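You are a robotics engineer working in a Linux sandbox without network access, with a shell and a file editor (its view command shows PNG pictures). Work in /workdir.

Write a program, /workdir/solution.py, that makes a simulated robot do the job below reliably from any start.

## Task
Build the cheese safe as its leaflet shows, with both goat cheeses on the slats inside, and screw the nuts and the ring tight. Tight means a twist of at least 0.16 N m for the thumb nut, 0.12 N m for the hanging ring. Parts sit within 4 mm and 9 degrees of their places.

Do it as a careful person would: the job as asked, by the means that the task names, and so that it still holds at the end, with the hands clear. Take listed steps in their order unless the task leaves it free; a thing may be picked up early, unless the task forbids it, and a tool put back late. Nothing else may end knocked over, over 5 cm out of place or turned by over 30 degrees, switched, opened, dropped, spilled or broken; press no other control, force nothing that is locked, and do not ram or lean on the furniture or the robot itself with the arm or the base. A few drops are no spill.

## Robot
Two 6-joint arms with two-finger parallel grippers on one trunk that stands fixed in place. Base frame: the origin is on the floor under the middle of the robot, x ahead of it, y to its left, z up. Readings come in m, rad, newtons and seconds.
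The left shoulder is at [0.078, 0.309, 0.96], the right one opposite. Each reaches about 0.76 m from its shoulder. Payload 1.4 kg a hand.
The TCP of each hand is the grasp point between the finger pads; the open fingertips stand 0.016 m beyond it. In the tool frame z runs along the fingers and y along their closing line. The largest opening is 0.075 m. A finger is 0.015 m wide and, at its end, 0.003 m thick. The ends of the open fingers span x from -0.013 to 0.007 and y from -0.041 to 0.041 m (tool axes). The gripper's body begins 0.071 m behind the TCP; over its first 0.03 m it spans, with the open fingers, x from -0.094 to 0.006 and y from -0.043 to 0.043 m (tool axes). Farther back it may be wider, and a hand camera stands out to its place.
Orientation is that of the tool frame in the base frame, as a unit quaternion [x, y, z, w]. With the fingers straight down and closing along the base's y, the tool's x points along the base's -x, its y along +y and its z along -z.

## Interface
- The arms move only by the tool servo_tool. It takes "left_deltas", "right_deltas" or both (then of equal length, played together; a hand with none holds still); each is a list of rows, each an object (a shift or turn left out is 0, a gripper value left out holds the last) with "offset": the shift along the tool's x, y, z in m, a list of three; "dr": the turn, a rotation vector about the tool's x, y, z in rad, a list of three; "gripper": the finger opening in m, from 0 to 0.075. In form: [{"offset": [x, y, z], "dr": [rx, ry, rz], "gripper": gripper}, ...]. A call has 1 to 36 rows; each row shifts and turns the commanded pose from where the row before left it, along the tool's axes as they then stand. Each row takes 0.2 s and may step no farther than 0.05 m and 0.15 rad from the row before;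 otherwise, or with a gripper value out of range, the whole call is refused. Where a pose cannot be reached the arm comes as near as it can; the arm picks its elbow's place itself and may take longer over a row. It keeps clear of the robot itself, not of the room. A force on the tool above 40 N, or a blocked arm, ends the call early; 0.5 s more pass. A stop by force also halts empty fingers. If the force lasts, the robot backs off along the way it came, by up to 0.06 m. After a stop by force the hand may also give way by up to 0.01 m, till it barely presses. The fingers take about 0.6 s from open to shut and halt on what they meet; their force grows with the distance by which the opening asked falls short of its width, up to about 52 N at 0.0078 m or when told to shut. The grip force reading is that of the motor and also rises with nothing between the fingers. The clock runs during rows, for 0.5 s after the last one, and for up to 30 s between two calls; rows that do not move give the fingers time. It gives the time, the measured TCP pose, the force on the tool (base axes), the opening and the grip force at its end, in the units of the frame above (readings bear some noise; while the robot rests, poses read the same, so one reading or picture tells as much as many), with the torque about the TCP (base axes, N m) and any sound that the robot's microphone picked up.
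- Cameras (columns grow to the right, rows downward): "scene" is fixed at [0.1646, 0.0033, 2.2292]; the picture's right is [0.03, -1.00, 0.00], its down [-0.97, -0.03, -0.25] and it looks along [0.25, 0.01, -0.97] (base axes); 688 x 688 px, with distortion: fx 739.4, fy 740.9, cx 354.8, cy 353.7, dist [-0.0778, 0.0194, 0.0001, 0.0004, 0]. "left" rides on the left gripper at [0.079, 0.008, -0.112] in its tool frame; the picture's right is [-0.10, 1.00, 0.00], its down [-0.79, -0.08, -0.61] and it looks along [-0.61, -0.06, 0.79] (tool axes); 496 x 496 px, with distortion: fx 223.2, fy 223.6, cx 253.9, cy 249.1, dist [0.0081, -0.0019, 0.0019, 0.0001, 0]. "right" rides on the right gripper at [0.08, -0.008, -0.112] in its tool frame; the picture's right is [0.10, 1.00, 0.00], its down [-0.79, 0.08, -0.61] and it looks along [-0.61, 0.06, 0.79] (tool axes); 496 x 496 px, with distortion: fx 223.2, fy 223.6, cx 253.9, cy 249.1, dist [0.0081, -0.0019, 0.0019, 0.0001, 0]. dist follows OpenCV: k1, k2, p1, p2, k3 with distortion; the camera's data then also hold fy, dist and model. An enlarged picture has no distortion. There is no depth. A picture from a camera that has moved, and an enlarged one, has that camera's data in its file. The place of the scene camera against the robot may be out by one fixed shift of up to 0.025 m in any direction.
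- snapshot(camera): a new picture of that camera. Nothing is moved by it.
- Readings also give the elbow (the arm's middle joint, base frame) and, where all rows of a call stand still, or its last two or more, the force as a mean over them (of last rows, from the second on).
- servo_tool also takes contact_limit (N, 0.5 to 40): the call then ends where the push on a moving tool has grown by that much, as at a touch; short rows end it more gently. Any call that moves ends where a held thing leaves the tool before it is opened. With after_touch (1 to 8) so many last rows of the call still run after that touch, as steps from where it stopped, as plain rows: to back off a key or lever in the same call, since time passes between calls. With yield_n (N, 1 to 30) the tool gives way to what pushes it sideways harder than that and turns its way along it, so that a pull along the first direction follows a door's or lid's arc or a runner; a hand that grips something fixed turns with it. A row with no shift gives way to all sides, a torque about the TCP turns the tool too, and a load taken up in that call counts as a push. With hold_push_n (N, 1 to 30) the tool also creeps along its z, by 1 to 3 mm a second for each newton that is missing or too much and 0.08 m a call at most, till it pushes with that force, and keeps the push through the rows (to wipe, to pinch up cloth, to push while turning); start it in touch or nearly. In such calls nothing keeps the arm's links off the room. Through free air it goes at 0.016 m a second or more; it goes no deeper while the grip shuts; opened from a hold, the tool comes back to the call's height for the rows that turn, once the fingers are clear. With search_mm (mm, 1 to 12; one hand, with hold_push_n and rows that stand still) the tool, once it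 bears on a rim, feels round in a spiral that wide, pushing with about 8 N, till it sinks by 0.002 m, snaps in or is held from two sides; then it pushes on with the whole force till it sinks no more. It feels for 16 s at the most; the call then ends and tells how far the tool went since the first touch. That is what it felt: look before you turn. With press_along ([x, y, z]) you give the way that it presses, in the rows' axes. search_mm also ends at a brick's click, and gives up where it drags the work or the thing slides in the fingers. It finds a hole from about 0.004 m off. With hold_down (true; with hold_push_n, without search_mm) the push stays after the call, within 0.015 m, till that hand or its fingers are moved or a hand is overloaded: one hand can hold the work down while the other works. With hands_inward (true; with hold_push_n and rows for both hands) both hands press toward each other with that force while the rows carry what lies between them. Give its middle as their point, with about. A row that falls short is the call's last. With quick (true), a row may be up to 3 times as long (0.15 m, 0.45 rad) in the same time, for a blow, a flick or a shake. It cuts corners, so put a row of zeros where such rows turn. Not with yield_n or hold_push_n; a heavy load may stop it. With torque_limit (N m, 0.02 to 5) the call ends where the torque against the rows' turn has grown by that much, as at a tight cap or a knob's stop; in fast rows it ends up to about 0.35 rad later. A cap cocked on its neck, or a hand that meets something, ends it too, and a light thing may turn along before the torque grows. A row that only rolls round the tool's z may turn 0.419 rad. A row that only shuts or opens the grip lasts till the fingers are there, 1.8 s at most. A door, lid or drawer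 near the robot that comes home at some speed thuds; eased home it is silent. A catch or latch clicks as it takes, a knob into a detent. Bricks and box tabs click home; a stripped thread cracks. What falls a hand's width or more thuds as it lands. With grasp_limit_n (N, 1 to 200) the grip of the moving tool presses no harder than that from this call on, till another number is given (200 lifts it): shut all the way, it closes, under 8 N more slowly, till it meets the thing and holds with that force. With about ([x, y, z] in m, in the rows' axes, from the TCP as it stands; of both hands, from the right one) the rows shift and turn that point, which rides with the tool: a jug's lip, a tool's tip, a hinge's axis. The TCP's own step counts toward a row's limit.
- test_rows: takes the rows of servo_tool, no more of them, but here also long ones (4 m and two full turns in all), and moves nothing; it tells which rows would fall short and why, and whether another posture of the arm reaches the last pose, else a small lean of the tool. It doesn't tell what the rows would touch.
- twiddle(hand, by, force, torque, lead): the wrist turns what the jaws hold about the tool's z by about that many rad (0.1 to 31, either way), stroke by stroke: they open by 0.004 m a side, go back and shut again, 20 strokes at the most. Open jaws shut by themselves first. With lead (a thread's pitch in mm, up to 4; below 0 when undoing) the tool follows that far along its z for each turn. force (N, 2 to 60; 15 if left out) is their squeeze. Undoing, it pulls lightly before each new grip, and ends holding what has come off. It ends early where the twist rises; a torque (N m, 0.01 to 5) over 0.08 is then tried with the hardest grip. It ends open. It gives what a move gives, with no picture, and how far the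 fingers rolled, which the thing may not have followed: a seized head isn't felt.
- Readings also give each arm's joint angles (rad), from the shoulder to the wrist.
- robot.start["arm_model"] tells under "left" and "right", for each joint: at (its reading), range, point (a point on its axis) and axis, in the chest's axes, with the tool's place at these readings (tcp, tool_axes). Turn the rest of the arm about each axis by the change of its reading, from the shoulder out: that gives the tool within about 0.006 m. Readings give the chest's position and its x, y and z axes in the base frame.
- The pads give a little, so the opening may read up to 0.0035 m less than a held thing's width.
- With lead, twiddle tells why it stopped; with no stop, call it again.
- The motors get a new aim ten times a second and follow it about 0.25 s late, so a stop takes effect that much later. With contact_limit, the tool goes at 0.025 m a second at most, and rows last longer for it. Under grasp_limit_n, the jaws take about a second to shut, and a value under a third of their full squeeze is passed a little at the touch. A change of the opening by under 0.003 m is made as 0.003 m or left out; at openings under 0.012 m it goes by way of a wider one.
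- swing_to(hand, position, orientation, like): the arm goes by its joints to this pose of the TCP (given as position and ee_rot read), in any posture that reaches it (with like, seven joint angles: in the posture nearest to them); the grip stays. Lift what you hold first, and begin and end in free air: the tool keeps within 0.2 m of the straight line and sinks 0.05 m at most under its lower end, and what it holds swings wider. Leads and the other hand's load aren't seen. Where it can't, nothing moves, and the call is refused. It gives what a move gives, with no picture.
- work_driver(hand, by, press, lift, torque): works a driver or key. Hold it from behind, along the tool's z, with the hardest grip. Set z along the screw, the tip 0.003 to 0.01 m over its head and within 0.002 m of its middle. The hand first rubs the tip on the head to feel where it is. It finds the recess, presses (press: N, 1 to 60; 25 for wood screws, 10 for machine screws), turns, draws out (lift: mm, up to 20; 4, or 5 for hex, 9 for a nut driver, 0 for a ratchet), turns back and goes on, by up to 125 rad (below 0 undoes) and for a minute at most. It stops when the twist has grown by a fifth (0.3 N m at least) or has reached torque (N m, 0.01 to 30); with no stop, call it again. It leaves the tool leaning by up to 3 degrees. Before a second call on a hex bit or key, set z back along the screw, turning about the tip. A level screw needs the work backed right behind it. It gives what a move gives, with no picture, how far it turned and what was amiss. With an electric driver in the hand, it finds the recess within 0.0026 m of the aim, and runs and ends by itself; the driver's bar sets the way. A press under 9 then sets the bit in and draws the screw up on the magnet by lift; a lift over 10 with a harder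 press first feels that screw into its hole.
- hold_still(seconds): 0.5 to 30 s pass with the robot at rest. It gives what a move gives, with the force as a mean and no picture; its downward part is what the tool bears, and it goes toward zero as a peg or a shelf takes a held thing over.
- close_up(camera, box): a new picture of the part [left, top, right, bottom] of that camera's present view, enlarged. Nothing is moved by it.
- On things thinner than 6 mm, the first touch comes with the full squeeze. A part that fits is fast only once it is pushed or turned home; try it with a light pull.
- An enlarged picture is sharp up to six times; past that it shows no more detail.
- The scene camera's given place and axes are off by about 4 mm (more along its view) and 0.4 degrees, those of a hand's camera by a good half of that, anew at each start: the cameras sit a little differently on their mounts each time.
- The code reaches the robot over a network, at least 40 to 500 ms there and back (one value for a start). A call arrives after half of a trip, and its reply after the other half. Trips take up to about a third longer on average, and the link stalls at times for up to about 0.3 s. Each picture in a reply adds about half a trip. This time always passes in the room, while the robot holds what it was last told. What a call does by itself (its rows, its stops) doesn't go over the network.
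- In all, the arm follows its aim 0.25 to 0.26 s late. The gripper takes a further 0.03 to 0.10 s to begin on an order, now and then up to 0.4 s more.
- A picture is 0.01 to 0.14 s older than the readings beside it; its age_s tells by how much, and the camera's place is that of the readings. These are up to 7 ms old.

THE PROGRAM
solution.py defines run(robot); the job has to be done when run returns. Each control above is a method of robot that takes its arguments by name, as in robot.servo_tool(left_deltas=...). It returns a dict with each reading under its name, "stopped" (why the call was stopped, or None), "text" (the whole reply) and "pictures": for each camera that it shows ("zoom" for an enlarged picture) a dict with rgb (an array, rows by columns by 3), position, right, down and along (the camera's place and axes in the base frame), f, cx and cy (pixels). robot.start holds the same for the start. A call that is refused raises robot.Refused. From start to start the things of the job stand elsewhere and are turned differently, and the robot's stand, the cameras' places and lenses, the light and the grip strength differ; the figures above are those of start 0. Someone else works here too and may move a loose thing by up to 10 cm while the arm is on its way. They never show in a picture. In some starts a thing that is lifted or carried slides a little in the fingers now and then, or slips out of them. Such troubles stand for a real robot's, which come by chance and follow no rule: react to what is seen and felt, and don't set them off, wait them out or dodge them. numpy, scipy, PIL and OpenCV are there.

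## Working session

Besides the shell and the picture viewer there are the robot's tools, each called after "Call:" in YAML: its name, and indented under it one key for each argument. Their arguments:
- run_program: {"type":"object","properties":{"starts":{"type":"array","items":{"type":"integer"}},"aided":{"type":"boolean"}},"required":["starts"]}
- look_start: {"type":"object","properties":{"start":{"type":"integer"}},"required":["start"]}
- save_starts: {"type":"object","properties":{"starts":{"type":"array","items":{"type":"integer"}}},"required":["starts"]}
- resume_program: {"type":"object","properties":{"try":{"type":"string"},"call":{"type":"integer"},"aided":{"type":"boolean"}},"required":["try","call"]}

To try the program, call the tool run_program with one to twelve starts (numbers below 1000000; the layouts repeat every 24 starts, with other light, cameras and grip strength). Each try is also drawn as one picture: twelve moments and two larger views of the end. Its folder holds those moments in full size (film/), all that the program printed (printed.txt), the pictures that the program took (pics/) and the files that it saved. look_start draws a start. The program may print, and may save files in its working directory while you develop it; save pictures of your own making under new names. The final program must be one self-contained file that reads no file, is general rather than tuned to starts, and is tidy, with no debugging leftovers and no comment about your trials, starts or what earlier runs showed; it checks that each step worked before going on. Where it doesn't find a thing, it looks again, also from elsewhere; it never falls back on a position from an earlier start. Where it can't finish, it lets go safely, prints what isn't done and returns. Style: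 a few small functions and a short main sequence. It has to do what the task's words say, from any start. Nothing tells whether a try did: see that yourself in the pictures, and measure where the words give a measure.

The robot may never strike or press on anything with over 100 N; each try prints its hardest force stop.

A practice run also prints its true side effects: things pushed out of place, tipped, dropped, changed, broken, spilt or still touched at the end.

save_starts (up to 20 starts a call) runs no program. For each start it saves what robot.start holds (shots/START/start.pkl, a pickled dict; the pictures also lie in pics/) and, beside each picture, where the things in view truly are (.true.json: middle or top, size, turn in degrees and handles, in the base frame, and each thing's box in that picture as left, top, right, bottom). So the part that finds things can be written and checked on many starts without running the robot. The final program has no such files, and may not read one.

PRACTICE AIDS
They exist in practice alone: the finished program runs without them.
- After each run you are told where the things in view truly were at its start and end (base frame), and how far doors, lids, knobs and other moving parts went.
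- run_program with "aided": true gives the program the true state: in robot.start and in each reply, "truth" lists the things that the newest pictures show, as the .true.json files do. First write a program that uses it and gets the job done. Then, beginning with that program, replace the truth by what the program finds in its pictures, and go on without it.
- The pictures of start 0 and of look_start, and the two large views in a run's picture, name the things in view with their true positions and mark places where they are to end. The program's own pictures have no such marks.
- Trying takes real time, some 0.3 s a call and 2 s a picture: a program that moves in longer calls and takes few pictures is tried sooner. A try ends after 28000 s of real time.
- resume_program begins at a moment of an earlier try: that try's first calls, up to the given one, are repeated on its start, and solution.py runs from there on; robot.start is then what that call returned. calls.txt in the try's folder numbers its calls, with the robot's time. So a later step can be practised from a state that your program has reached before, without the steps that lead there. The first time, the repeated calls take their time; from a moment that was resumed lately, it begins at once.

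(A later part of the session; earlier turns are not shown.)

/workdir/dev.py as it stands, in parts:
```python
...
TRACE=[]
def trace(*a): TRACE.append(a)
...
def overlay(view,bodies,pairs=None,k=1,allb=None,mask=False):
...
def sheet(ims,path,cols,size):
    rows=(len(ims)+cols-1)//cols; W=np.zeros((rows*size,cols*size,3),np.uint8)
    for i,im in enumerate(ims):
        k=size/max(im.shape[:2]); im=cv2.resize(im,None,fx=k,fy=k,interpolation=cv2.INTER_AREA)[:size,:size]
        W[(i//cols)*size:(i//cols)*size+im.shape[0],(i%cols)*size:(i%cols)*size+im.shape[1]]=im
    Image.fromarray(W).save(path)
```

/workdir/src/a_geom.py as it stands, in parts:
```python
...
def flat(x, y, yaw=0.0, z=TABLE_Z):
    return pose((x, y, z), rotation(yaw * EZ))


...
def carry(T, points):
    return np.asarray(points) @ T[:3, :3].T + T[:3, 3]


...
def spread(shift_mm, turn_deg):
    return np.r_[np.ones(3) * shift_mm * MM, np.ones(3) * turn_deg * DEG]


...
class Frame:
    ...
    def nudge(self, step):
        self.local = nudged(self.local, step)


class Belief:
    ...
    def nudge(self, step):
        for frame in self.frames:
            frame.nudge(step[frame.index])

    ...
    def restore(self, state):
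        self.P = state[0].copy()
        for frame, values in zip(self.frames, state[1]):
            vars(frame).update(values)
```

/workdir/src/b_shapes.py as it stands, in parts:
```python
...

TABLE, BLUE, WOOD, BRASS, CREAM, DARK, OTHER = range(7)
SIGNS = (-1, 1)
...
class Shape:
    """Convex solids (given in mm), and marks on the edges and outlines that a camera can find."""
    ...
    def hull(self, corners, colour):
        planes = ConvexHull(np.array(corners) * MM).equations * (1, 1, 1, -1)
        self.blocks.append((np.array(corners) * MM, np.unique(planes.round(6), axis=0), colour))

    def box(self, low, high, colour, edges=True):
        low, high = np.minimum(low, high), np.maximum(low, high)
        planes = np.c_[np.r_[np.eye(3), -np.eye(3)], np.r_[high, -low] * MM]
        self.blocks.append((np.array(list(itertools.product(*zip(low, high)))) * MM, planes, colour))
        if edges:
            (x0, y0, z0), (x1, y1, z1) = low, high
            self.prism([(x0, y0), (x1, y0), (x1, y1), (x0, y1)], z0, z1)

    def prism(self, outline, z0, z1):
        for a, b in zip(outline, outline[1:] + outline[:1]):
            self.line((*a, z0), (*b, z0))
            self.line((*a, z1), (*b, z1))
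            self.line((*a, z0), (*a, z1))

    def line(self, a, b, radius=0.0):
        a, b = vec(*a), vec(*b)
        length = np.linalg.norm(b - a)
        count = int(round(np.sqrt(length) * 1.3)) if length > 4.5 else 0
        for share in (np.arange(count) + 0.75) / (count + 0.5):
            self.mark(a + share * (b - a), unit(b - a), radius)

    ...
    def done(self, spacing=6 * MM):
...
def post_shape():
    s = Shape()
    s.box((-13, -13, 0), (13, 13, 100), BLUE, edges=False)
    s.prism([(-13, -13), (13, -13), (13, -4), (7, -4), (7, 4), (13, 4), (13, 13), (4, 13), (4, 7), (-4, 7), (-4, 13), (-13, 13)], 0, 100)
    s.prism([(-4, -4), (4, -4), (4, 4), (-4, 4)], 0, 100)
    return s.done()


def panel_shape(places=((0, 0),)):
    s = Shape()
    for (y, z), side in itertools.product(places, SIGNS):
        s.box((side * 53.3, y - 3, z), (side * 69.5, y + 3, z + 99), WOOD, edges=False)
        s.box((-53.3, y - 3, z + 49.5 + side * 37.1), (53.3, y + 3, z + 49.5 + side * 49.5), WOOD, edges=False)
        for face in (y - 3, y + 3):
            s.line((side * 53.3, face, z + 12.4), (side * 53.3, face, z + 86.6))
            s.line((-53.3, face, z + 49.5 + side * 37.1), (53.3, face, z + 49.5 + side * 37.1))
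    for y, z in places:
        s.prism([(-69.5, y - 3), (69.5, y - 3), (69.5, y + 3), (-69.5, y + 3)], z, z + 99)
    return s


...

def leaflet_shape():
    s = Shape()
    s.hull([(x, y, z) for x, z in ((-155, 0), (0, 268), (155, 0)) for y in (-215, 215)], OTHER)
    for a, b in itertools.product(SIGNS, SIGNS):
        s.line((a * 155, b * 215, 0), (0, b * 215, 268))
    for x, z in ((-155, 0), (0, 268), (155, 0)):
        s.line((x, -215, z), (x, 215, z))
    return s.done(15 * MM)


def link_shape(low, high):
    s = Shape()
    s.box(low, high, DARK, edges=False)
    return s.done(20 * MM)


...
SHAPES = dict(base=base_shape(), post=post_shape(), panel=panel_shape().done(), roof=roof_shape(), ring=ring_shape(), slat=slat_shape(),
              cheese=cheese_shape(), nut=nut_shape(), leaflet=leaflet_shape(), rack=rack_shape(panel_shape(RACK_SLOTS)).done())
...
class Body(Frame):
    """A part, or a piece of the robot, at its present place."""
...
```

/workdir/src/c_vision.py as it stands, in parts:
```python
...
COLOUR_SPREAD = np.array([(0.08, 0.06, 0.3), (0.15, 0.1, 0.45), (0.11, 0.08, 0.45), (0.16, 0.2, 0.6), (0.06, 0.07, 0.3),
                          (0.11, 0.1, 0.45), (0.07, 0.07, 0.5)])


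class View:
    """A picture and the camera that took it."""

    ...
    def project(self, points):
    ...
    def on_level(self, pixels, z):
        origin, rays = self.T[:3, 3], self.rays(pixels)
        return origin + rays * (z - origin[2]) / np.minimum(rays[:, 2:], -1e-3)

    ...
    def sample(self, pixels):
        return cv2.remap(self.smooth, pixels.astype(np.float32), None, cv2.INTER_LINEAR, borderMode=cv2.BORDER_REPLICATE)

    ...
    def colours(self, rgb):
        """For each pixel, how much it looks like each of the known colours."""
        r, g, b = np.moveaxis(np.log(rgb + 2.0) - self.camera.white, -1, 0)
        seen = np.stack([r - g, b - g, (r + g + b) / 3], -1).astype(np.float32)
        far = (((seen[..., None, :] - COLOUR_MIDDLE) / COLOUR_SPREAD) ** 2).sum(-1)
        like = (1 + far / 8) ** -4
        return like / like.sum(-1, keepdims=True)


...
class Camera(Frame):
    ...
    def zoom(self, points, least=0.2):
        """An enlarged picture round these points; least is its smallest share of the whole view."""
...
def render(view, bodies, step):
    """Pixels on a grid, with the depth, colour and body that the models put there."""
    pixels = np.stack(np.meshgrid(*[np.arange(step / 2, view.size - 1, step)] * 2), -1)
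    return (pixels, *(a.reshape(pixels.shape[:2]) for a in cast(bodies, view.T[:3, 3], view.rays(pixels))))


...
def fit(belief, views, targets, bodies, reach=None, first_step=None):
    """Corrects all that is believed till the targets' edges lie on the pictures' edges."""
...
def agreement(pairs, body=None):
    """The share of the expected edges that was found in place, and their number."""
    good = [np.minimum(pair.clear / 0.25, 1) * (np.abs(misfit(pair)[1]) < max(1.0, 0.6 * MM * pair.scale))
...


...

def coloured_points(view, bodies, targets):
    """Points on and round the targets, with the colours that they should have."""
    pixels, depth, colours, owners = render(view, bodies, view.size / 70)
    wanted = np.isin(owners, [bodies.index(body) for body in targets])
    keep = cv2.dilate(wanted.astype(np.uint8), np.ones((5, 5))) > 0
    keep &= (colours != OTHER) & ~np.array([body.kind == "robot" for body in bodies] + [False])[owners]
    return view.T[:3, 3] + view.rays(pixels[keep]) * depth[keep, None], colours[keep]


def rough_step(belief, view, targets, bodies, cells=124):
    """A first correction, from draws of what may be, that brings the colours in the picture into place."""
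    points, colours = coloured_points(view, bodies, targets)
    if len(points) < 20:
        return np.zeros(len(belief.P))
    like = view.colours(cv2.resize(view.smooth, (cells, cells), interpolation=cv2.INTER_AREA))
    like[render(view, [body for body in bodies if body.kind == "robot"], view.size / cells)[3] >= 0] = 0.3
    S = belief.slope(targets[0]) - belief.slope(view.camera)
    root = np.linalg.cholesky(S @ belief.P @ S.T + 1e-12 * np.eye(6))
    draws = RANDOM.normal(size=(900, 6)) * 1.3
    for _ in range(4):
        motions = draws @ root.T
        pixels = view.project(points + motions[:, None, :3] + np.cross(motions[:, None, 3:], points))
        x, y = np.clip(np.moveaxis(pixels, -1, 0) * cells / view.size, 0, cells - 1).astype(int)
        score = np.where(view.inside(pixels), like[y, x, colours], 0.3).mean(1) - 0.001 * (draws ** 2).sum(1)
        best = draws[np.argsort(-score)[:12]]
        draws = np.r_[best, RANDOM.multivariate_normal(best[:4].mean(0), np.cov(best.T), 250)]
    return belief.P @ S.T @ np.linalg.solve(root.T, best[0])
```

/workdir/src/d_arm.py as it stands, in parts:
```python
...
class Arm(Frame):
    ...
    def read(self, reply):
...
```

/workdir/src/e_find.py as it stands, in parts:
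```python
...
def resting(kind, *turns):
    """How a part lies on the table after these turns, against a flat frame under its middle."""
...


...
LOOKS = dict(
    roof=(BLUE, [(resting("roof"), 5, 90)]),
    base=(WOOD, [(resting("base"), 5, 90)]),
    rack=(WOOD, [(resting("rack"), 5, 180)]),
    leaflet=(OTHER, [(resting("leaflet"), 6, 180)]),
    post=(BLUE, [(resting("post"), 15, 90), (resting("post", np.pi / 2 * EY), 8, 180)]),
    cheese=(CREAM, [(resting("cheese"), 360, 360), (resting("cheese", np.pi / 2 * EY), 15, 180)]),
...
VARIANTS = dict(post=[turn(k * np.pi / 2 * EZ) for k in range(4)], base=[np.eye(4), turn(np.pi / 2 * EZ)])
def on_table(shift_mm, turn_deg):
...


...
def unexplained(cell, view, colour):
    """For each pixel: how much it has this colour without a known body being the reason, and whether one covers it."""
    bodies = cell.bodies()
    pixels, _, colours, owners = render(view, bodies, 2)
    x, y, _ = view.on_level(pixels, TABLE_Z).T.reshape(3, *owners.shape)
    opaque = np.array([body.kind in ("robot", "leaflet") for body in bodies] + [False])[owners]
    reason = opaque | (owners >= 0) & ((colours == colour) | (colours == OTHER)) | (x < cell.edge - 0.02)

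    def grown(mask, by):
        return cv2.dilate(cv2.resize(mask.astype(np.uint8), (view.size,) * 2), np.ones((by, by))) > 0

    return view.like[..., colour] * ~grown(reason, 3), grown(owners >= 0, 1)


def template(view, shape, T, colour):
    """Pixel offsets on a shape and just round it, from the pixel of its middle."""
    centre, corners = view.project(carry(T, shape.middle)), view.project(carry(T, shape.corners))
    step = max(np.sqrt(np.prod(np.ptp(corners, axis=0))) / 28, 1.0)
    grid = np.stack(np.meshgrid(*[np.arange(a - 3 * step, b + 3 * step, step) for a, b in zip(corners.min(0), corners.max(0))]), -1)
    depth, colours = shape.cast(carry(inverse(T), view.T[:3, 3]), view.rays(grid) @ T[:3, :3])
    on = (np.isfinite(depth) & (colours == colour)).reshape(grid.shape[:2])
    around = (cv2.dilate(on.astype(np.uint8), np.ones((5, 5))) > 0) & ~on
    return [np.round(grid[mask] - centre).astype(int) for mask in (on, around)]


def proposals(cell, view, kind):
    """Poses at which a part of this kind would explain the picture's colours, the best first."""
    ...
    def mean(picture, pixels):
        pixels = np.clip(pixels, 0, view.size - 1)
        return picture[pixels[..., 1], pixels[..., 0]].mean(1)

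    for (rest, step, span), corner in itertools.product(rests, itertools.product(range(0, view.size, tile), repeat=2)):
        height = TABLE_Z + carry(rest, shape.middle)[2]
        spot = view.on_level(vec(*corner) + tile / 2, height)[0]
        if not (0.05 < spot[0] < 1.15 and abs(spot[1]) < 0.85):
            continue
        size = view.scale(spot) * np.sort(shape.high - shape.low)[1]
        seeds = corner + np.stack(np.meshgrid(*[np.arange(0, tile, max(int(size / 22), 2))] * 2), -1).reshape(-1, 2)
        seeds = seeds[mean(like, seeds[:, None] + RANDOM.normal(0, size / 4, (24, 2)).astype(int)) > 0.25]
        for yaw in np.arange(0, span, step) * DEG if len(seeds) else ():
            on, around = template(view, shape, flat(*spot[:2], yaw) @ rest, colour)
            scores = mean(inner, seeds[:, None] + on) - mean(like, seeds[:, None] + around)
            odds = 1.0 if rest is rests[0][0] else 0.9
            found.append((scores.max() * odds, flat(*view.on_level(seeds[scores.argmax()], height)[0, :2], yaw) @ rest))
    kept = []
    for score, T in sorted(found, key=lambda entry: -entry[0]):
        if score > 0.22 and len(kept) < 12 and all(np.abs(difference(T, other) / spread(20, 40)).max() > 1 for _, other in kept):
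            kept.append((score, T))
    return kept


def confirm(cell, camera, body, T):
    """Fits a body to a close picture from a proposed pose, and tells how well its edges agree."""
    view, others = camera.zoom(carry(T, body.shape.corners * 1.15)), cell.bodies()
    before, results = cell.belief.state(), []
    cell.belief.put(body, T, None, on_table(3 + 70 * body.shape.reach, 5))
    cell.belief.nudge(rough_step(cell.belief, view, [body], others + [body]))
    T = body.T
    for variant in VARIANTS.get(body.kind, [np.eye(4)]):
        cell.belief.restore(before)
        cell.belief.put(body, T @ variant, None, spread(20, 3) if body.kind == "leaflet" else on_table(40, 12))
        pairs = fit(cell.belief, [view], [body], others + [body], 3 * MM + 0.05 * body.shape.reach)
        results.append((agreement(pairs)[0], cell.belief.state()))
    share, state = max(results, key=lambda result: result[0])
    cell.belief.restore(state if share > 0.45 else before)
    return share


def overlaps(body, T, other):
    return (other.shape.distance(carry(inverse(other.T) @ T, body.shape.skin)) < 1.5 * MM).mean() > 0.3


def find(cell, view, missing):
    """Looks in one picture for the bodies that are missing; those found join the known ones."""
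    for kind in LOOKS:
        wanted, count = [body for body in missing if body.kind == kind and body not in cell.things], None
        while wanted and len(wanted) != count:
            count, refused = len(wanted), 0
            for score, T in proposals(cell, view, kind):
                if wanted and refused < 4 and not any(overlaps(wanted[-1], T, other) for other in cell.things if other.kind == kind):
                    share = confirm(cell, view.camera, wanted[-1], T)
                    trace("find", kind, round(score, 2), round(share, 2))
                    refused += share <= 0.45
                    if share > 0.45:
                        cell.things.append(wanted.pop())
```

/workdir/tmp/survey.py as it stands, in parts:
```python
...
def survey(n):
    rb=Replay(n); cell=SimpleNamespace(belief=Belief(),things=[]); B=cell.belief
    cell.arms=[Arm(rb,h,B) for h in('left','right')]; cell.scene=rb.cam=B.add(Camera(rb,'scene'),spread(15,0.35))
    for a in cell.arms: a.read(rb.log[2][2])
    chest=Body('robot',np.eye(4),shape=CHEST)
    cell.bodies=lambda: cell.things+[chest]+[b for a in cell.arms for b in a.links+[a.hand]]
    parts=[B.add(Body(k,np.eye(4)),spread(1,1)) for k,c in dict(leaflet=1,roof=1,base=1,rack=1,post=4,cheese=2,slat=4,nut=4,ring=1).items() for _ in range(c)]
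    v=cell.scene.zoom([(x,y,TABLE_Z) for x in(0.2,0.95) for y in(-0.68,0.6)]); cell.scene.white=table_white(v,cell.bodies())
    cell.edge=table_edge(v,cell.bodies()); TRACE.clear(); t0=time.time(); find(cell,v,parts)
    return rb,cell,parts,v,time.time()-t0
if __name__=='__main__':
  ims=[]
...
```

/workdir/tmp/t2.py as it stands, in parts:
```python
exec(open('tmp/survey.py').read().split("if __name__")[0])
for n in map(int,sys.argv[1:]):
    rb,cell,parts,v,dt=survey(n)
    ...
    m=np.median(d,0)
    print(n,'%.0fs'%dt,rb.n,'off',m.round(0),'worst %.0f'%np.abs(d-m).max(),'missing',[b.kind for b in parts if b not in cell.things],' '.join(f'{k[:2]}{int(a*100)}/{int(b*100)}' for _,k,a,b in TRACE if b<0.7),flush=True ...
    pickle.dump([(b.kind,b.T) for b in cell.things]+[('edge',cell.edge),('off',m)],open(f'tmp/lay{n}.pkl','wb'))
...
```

View /workdir/tmp/a.png

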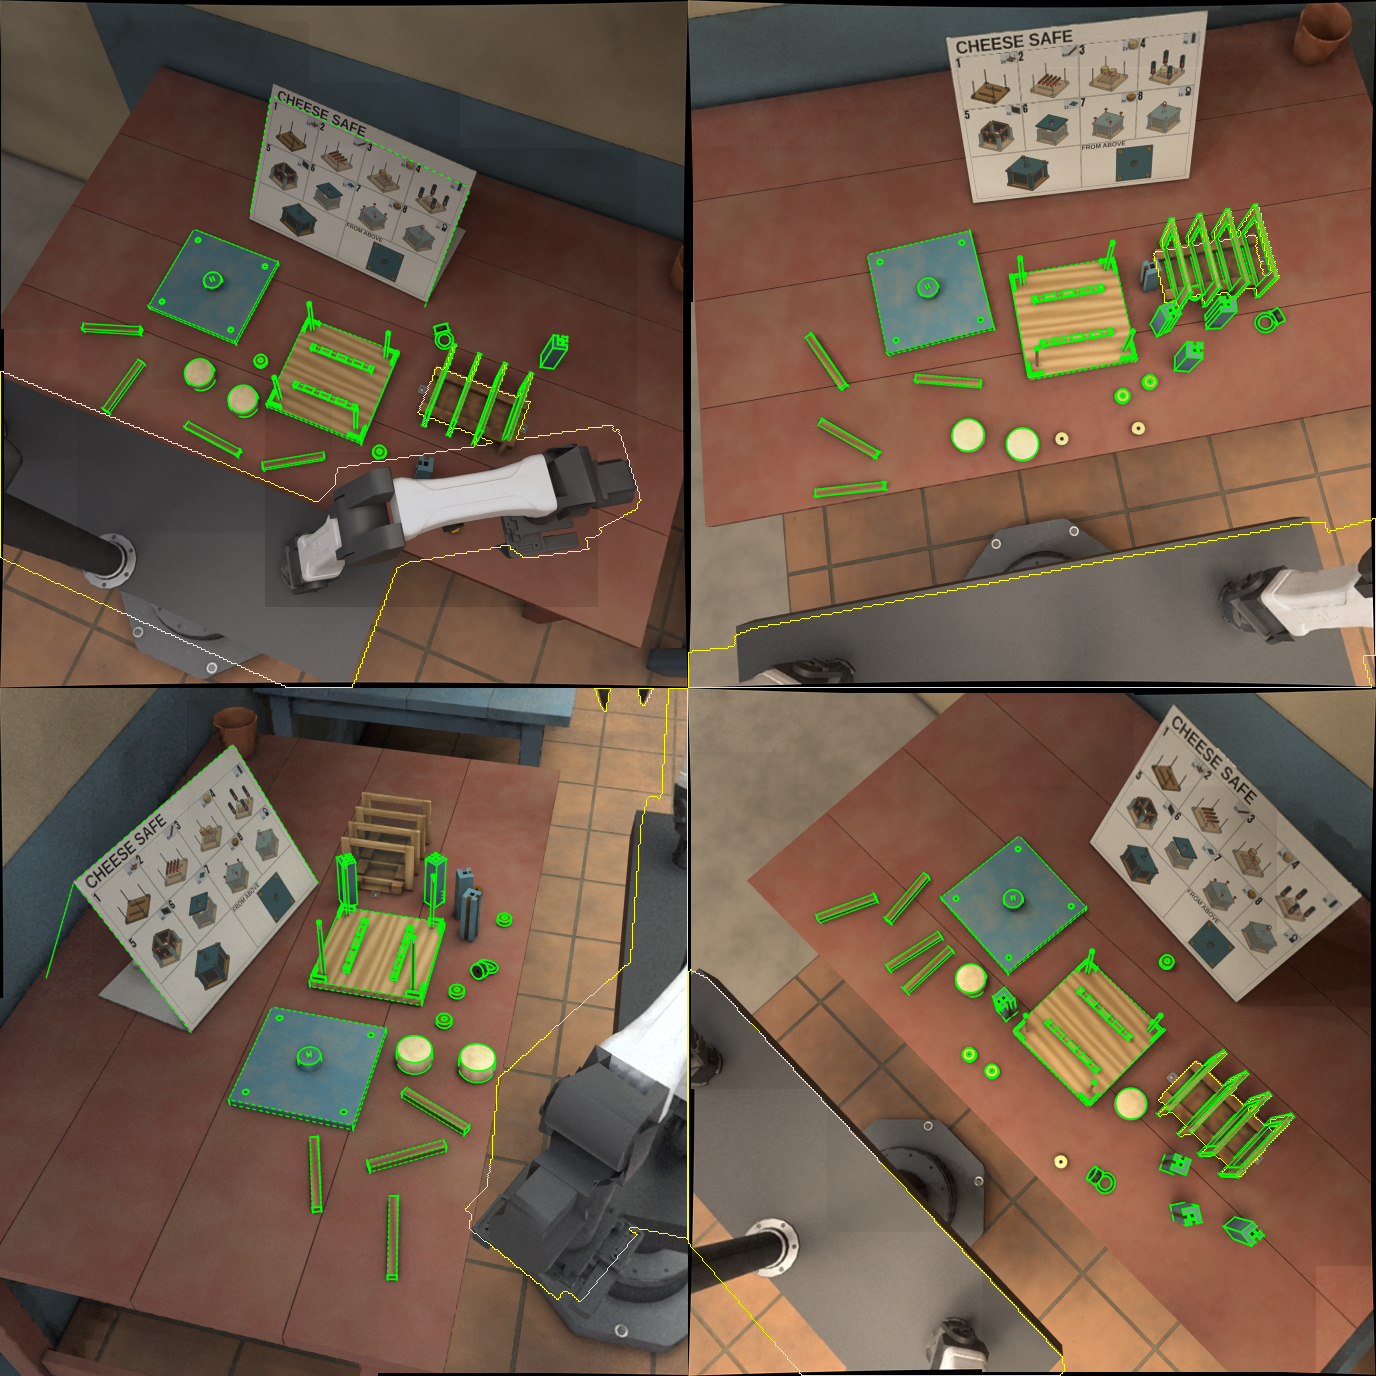

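```bash
cd /workdir; export OMP_NUM_THREADS=1 OPENBLAS_NUM_THREADS=1; cat > ed.py <<'E'
def sub(f,a,b,n=1):
    f='/workdir/src/'+f if '/' not in f else f
    s=open(f).read(); assert s.count(a)>=1,(f,a); assert n==0 or s.count(a)==n,(f,a,s.count(a)); open(f,'w').write(s.replace(a,b))
def redef(f,name,new):
    """replace top-level def/class `name`"""
    import ast
    f='/workdir/src/'+f; s=open(f).read(); L=s.split('\n'); nodes=ast.parse(s).body
    for part in name.split('.'):
        node=[n for n in nodes if getattr(n,'name',None)==part][0]; nodes=node.body
    a=min([node.lineno]+[d.lineno for d in node.decorator_list])-1
    open(f,'w').write('\n'.join(L[:a]+new.strip('\n').split('\n')+L[node.end_lineno:]))
E
python3 - <<'E'
from ed import *
import json
print([t for t in json.load(open('shots/15/pics/000_scene.true.json'))['things'] if t['tilt']])
redef('b_shapes.py','leaflet_shape','''
def leaflet_shape():
    s = Shape()
    s.hull([(x + back, y, z) for x, z in ((-77, 0), (78, 268)) for y in (-215, 215) for back in (0, 12)], OTHER)
    for side in SIGNS:
        s.line((-77, side * 215, 0), (78, side * 215, 268))
    s.line((-77, -215, 0), (-77, 215, 0))
    return s.done(15 * MM)
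''')
sub('b_shapes.py',"""    for y, z in places:
        s.prism(""","""    for y, z in places:
        s.box((-53.3, y - 0.3, z + 12.4), (53.3, y + 0.3, z + 86.6), OTHER, edges=False)
        s.prism(""")
sub('c_vision.py',"""(0.11, 0.1, 0.45), (0.07, 0.07, 0.5)])
""","""(0.11, 0.1, 0.45), (0.07, 0.07, 0.5)])
# How well a colour that is seen (row) stands for one that is expected (column): shade and gloss change colours.
ALIKE = np.maximum(np.eye(7), 0.3 * np.outer(np.arange(7) != TABLE, np.arange(7) != TABLE))
ALIKE[[CREAM, WOOD], BRASS] = 0.7, 0.5
""")
sub('c_vision.py',"return like / like.sum(-1, keepdims=True)","return like / like.sum(-1, keepdims=True) @ ALIKE")
sub('c_vision.py',"""def coloured_points(view, bodies, targets):
    \"\"\"Points on and round the targets, with the colours that they should have.\"\"\"
""","""def coloured_points(view, bodies, targets):
    \"\"\"Points on and round the targets, the colours that they should have, and which are on the targets.\"\"\"
""")
sub('c_vision.py',"depth[keep, None], colours[keep]\n","""depth[keep, None], colours[keep], wanted[keep]


def likeness(view, body, bodies):
    \"\"\"How well the colours on and round a body fit the picture.\"\"\"
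    points, colours, on = coloured_points(view, bodies, [body])
    if len(points) < 10:
        return 0.0
    like = view.colours(view.sample(view.project(points)[None]))[0, np.arange(len(points)), colours]
    return min(like[side].mean() for side in (on, ~on) if side.any())
""")
sub('c_vision.py',"points, colours = coloured_points(view, bodies, targets)","points, colours, _ = coloured_points(view, bodies, targets)")
sub('e_find.py','leaflet=(OTHER, [(resting("leaflet"), 6, 180)])','leaflet=(OTHER, [(resting("leaflet"), 6, 360)])')
sub('e_find.py',"np.ones((5, 5))) > 0) & ~on","np.ones((5, 5))) > 0) & ~np.isfinite(depth).reshape(on.shape)")
redef('e_find.py','confirm','''
def confirm(cell, camera, body, T):
    """Fits a body to a close picture from a proposed pose; it stays there if edges and colours agree."""
    belief, bodies = cell.belief, cell.bodies() + [body]
    view, before, results = camera.zoom(carry(T, body.shape.corners * 1.15)), belief.state(), []
    for leaning in (0, spread((0, 0, 3), (5, 5, 0))):
        belief.restore(before)
        belief.put(body, T, None, on_table(3 + 70 * body.shape.reach, 5) + leaning)
        belief.nudge(rough_step(belief, view, [body], bodies))
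        rough = body.T
        for variant in VARIANTS.get(body.kind, [np.eye(4)]):
            belief.restore(before)
            belief.put(body, rough @ variant, None, spread(20, 3) if body.kind == "leaflet" else on_table(40, 12) + leaning)
            pairs = fit(belief, [view], [body], bodies, 3 * MM + 0.05 * body.shape.reach)
            results.append((agreement(pairs)[0] + likeness(view, body, bodies), belief.state()))
        score, state = max(results, key=lambda result: result[0])
        if not 0.75 < score < 1.05:
            break
    trace("confirm", body.kind, round(score, 2), len(results))
    belief.restore(state if score > 1.05 else before)
    return score > 1.05
''')
redef('e_find.py','find','''
def find(cell, view, missing):
    """Looks in one picture for the bodies that are missing, the plainest first; those found join the known ones."""
    for least, kind in itertools.product((0.5, 0.35, 0.22), LOOKS):
        wanted, refused = [body for body in missing if body.kind == kind and body not in cell.things], 0
        for score, T in proposals(cell, view, kind) if wanted else ():
            if wanted and score > least and refused < 3 and not any(overlaps(wanted[-1], T, other) for other in cell.things):
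                if confirm(cell, view.camera, wanted[-1], T):
                    cell.things.append(wanted.pop())
                else:
                    refused += 1
                trace("find", kind, round(score, 2))
''')
E
sed -i "s|' '.join(f'{k\[:2\]}{int(a\*100)}/{int(b\*100)}' for _,k,a,b in TRACE if b<0.7)|' '.join(f'{a[1][:2]}{int(b[2]*100)}/{int(a[2]*100)}' for a,b in zip(TRACE[::2],TRACE[1::2]) if a[2]<1.25)|" tmp/t2.py
(python3 tmp/t2.py $(seq 0 11) > tmp/o1.txt 2>&1 &) ; python3 tmp/t2.py $(seq 12 23) > tmp/o2.txt 2>&1; sleep 15; cat tmp/o1.txt tmp/o2.txt
```

```text
[{'name': 'grooved post', 'centre': [0.61, -0.298, 0.791], 'size': [0.026, 0.026, 0.1], 'yaw': 7.0, 'tilt': 6, 'foot_top_z': [0.74, 0.842], 'box': [456, 253, 478, 290]}]
Still running in the background as job /tmp/bash_jobs.1000/0e7ef05a45ea (pid 2786).
```

```bash
cd /workdir
sleep 240; cat tmp/o1.txt tmp/o2.txt
```

```text
0 55s 23 off [-13.  13.  -0.] worst 3 missing [] sl50/49 sl46/45 sl50/48
1 81s 19 off [-21.  13.  -0.] worst 421 missing ['post', 'post', 'post', 'nut', 'nut'] ch59/93 po33/47 po32/36 po32/46
2 52s 21 off [7. 7. 0.] worst 2 missing [] sl63/19 nu62/115
3 47s 20 off [ 2. 12.  0.] worst 28 missing [] ba63/114 ch56/110 nu43/115
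4 56s 20 off [-9. 11. -0.] worst 2 missing [] 
5 50s 20 off [ 5. 12.  0.] worst 1 missing [] le43/107
6 56s 20 off [ -9. -11.   0.] worst 2 missing [] nu80/121
7 45s 20 off [-18. -10.  -0.] worst 1 missing [] nu55/108
8 55s 21 off [ 1. -9. -0.] worst 3 missing [] po55/100 nu71/114
9 79s 25 off [-16.  10.  -0.] worst 2 missing [] nu63/121 le48/99 le46/100 le39/65 nu38/114 le48/98 le46/99 le39/115
10 53s 20 off [-7. -4.  0.] worst 2 missing [] sl64/112 sl62/120 sl61/121 nu66/112
11 75s 20 off [-14.   3.  -0.] worst 2 missing [] le50/112 sl56/115
12 59s 20 off [-12.   4.  -0.] worst 2 missing [] 
13 51s 20 off [-13.  19.   0.] worst 3 missing [] po65/122 nu67/120
14 67s 21 off [12.  3.  0.] worst 2 missing [] nu65/120 le49/95 le43/113 nu73/107
15 70s 21 off [-11.   8.  -0.] worst 4 missing [] le54/101 po50/107 nu47/109 nu47/120
16 87s 33 off [  3. -13.   0.] worst 121 missing ['leaflet', 'post', 'nut'] sl60/110 ra43/100 ra41/86 le49/94 le44/94 le37/61 po46/103 po43/95 po42/98 le49/94 le44/97 le37/76 po46/97 po43/94 po42/107 po33/36 nu26/49 nu24/45
17 45s 20 off [3. 6. 0.] worst 2 missing [] 
18 59s 20 off [ -2. -10.  -0.] worst 2 missing [] 
19 53s 20 off [-0.  9.  0.] worst 2 missing [] sl57/119 sl56/115 nu71/115
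20 58s 20 off [-4. -9.  0.] worst 3 missing [] nu67/112
21 63s 20 off [-15.  -8.   0.] worst 1 missing [] nu77/114 nu67/119
22 61s 20 off [ 4. -0. -0.] worst 1 missing [] 
23 66s 22 off [ -7. -17.  -0.] worst 3 missing [] le54/122 nu75/102 nu75/100 nu72/109
```

```bash
cd /workdir; export OMP_NUM_THREADS=1 OPENBLAS_NUM_THREADS=1; cat > tmp/t1.py <<'E'
exec(open('tmp/survey.py').read().split("if __name__")[0])
ims=[]
_fit=fit; last={}
def fit(belief,views,targets,bodies,*a):
    pairs=_fit(belief,views,targets,bodies,*a)
    b=targets[0]; sc=(agreement(pairs)[0],likeness(views[0],b,bodies))
    if id(views[0]) not in last or sum(sc)>sum(last[id(views[0])][0]):
        im=overlay(views[0],[b],None,1,bodies); cv2.putText(im,'%s %.2f %.2f'%(b.kind,*sc),(10,50),0,1.6,(255,255,0),3); last[id(views[0])]=(sc,im,views[0])
    return pairs
import cProfile,pstats
pr=cProfile.Profile(); pr.enable()
survey(16); pr.disable(); pstats.Stats(pr).sort_stats('tottime').print_stats(9)
a=[im for sc,im,_ in last.values() if sum(sc)<1.3][:12]; last.clear(); survey(3)
sheet(a+[im for sc,im,_ in sorted(last.values(),key=lambda e:sum(e[0]))][:4],'tmp/a.png',4,350)
E
python3 tmp/t1.py | cut -c1-150
```

```text
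         8186160 function calls (8184077 primitive calls) in 103.730 seconds

   Ordered by: internal time
   List reduced from 729 to 9 due to restriction <9>

   ncalls  tottime  percall  cumtime  percall filename:lineno(function)
       16   38.725    2.420   79.476    4.967 /workdir/src/e_find.py:64(proposals)
    18478   16.853    0.001   27.967    0.002 /workdir/src/e_find.py:71(mean)
   310653    6.707    0.000    6.707    0.000 {method 'reduce' of 'numpy.ufunc' objects}
    20920    4.639    0.000    8.323    0.000 /workdir/src/c_vision.py:27(project)
    88511    3.533    0.000    4.197    0.000 /workdir/src/b_shapes.py:99(block_span)
    74110    2.057    0.000    2.069    0.000 /workdir/src/a_geom.py:71(carry)
       32    1.469    0.046   10.878    0.340 <string>:8(close_up)
```

View /workdir/tmp/a.png

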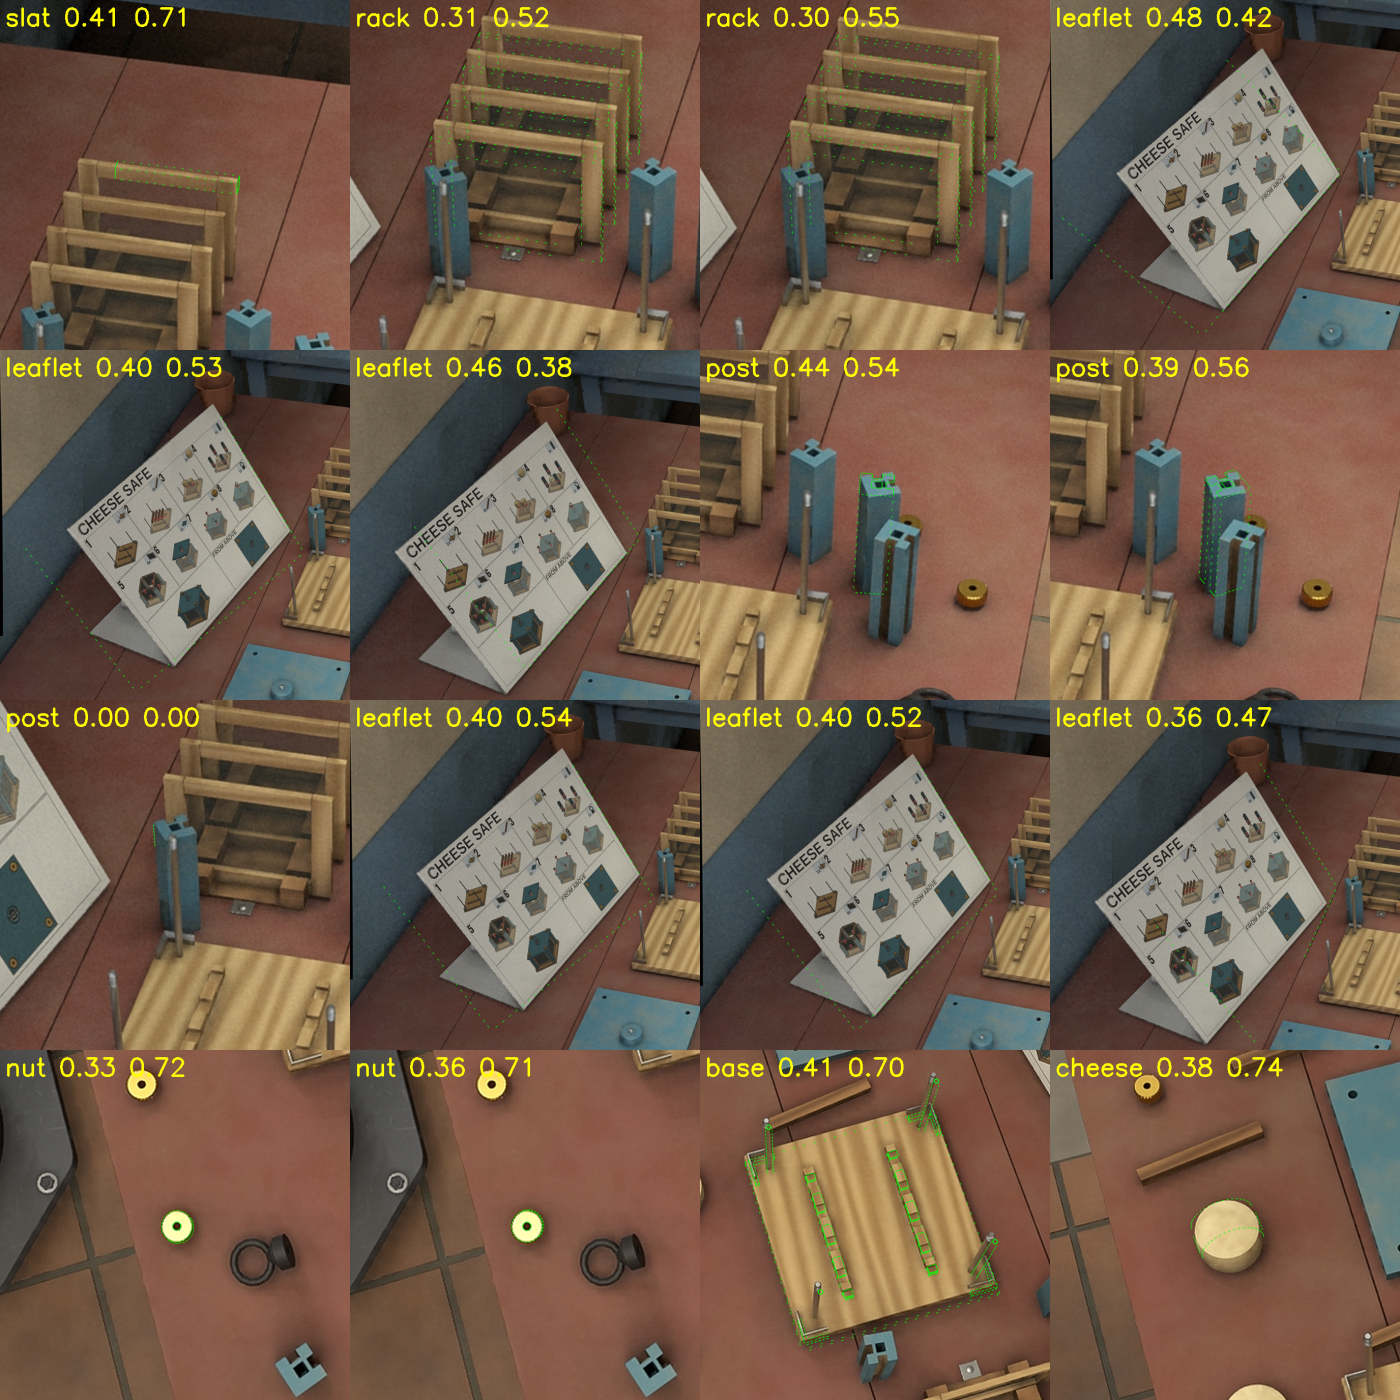

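```bash
cd /workdir; export OMP_NUM_THREADS=1 OPENBLAS_NUM_THREADS=1; python3 - <<'E'
from ed import *
sub('b_shapes.py',"TABLE, BLUE, WOOD, BRASS, CREAM, DARK, OTHER = range(7)","TABLE, BLUE, WOOD, BRASS, CREAM, DARK, PAPER, OTHER = range(8)")
sub('b_shapes.py',"for back in (0, 12)], OTHER)\n","for back in (0, 12)], PAPER)\n    s.box((-70, -215, 0), (90, 215, 1), OTHER, edges=False)\n")
sub('b_shapes.py',"""    s.box((-13, -13, 0), (13, 13, 100), BLUE, edges=False)
""","""    s.box((-13, -13, 0), (13, 13, 100), BLUE, edges=False)
    s.box((7, -4, -0.05), (13.05, 4, 100.05), WOOD, edges=False)
    s.box((-4, 7, -0.05), (4, 13.05, 100.05), WOOD, edges=False)
    s.box((-4, -4, -0.05), (4, 4, 100.05), OTHER, edges=False)
""")
sub('b_shapes.py','def link_shape(low, high):\n    s = Shape()\n    s.box(low, high, DARK, edges=False)\n    return s.done(20 * MM)','def block_shape(low, high, spacing=20 * MM):\n    s = Shape()\n    s.box(low, high, OTHER, edges=False)\n    return s.done(spacing)')
sub('b_shapes.py','link_shape','block_shape',0)
sub('b_shapes.py','CHEST = block_shape((-120, -425, 840), (152, 425, 905))\n','CHEST = block_shape((-120, -425, 840), (152, 425, 905))\nFLOOR = block_shape((-1000, -2000, -5), (0, 2000, 0.1), 1.0)\n')
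sub('c_vision.py',"""ALIKE = np.maximum(np.eye(7), 0.3 * np.outer(np.arange(7) != TABLE, np.arange(7) != TABLE))
ALIKE[[CREAM, WOOD], BRASS] = 0.7, 0.5""","""ALIKE = np.maximum(np.eye(7, 8), 0.3 * np.outer(np.arange(7) != TABLE, np.arange(8) != TABLE))
ALIKE[[CREAM, WOOD, WOOD], [BRASS, BRASS, CREAM]] = 0.7, 0.5, 0.5""")
sub('e_find.py','leaflet=(OTHER, [(resting("leaflet"), 6, 360)])','leaflet=(PAPER, [(resting("leaflet", -48 * DEG * EZ), 6, 100)])')
sub('e_find.py','[(resting("post"), 15, 90), (resting("post", np.pi / 2 * EY), 8, 180)]','[(resting("post"), 18, 360), (resting("post", np.pi / 2 * EY), 8, 180)]')
sub('e_find.py',"""    x, y, _ = view.on_level(pixels, TABLE_Z).T.reshape(3, *owners.shape)
""","")
sub('e_find.py',"pixels, _, colours, owners = render(view, bodies, 2)","_, _, colours, owners = render(view, bodies, 2)")
sub('e_find.py'," | (x < cell.edge - 0.02)","")
sub('e_find.py',"astype(int)) > 0.25]","astype(int)) > 0.42]")
sub('e_find.py',"max(int(size / 22), 2)","max(int(size / 16), 2)")
sub('e_find.py',"else 0.9\n","else 0.8\n")
sub('e_find.py',"""        pixels = np.clip(pixels, 0, view.size - 1)
        return picture[pixels[..., 1], pixels[..., 0]].mean(1)
""","""        return cv2.remap(picture, pixels.astype(np.int16), None, cv2.INTER_NEAREST, borderMode=cv2.BORDER_REPLICATE).mean(1)
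""")
sub('e_find.py',"return view.like[..., colour] * ~grown(reason, 3), grown(owners >= 0, 1)","return view.like[..., colour].astype(np.float32) * ~grown(reason, 3), grown(owners >= 0, 1)")
sub('e_find.py',"        rough = body.T\n","        rough, roughly = body.T, belief.state()\n")
sub('e_find.py',"""[np.eye(4)]):
            belief.restore(before)""","""[np.eye(4)]):
            belief.restore(roughly)""")
sub('e_find.py',"itertools.product((0.5, 0.35, 0.22), LOOKS)","itertools.product((0.55, 0.25), LOOKS)")
sub('e_find.py',"if wanted and score > least and refused < 3 and not any(overlaps(wanted[-1], T, other) for other in cell.things):",
"plain = score > least - 2 * SHAPES[kind].reach\n            if wanted and plain and refused < 3 and not any(overlaps(wanted[-1], T, other) for other in cell.things):")
sub('e_find.py',"if not 0.75 < score < 1.05:","if not 0.75 < score < 1.2:")
sub('tmp/survey.py',"cell.bodies=lambda: cell.things+[chest]+","floor=Body('room',flat(0,0),shape=FLOOR)\n    cell.bodies=lambda: cell.things+[chest,floor]+")
sub('tmp/survey.py',"TRACE.clear(); t0","floor.local=flat(cell.edge,0); TRACE.clear(); t0")
E
python3 tmp/t1.py | cut -c1-150
```

```text
         4502370 function calls (4500743 primitive calls) in 26.289 seconds

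   Ordered by: internal time
   List reduced from 728 to 9 due to restriction <9>

   ncalls  tottime  percall  cumtime  percall filename:lineno(function)
       11    5.408    0.492   10.565    0.960 /workdir/src/e_find.py:63(proposals)
     9415    2.955    0.000    4.780    0.001 /workdir/src/c_vision.py:27(project)
   156104    2.684    0.000    2.684    0.000 {method 'reduce' of 'numpy.ufunc' objects}
    45570    1.608    0.000    1.918    0.000 /workdir/src/b_shapes.py:99(block_span)
     8973    1.288    0.000    1.288    0.000 {remap}
    38583    1.233    0.000    1.238    0.000 /workdir/src/a_geom.py:71(carry)
       24    1.030    0.043    7.086    0.295 <string>:8(close_up)
       29    0.533    0.018    2.997    0.103 /workdir/src/c_vision.py:262(rough_step)
```

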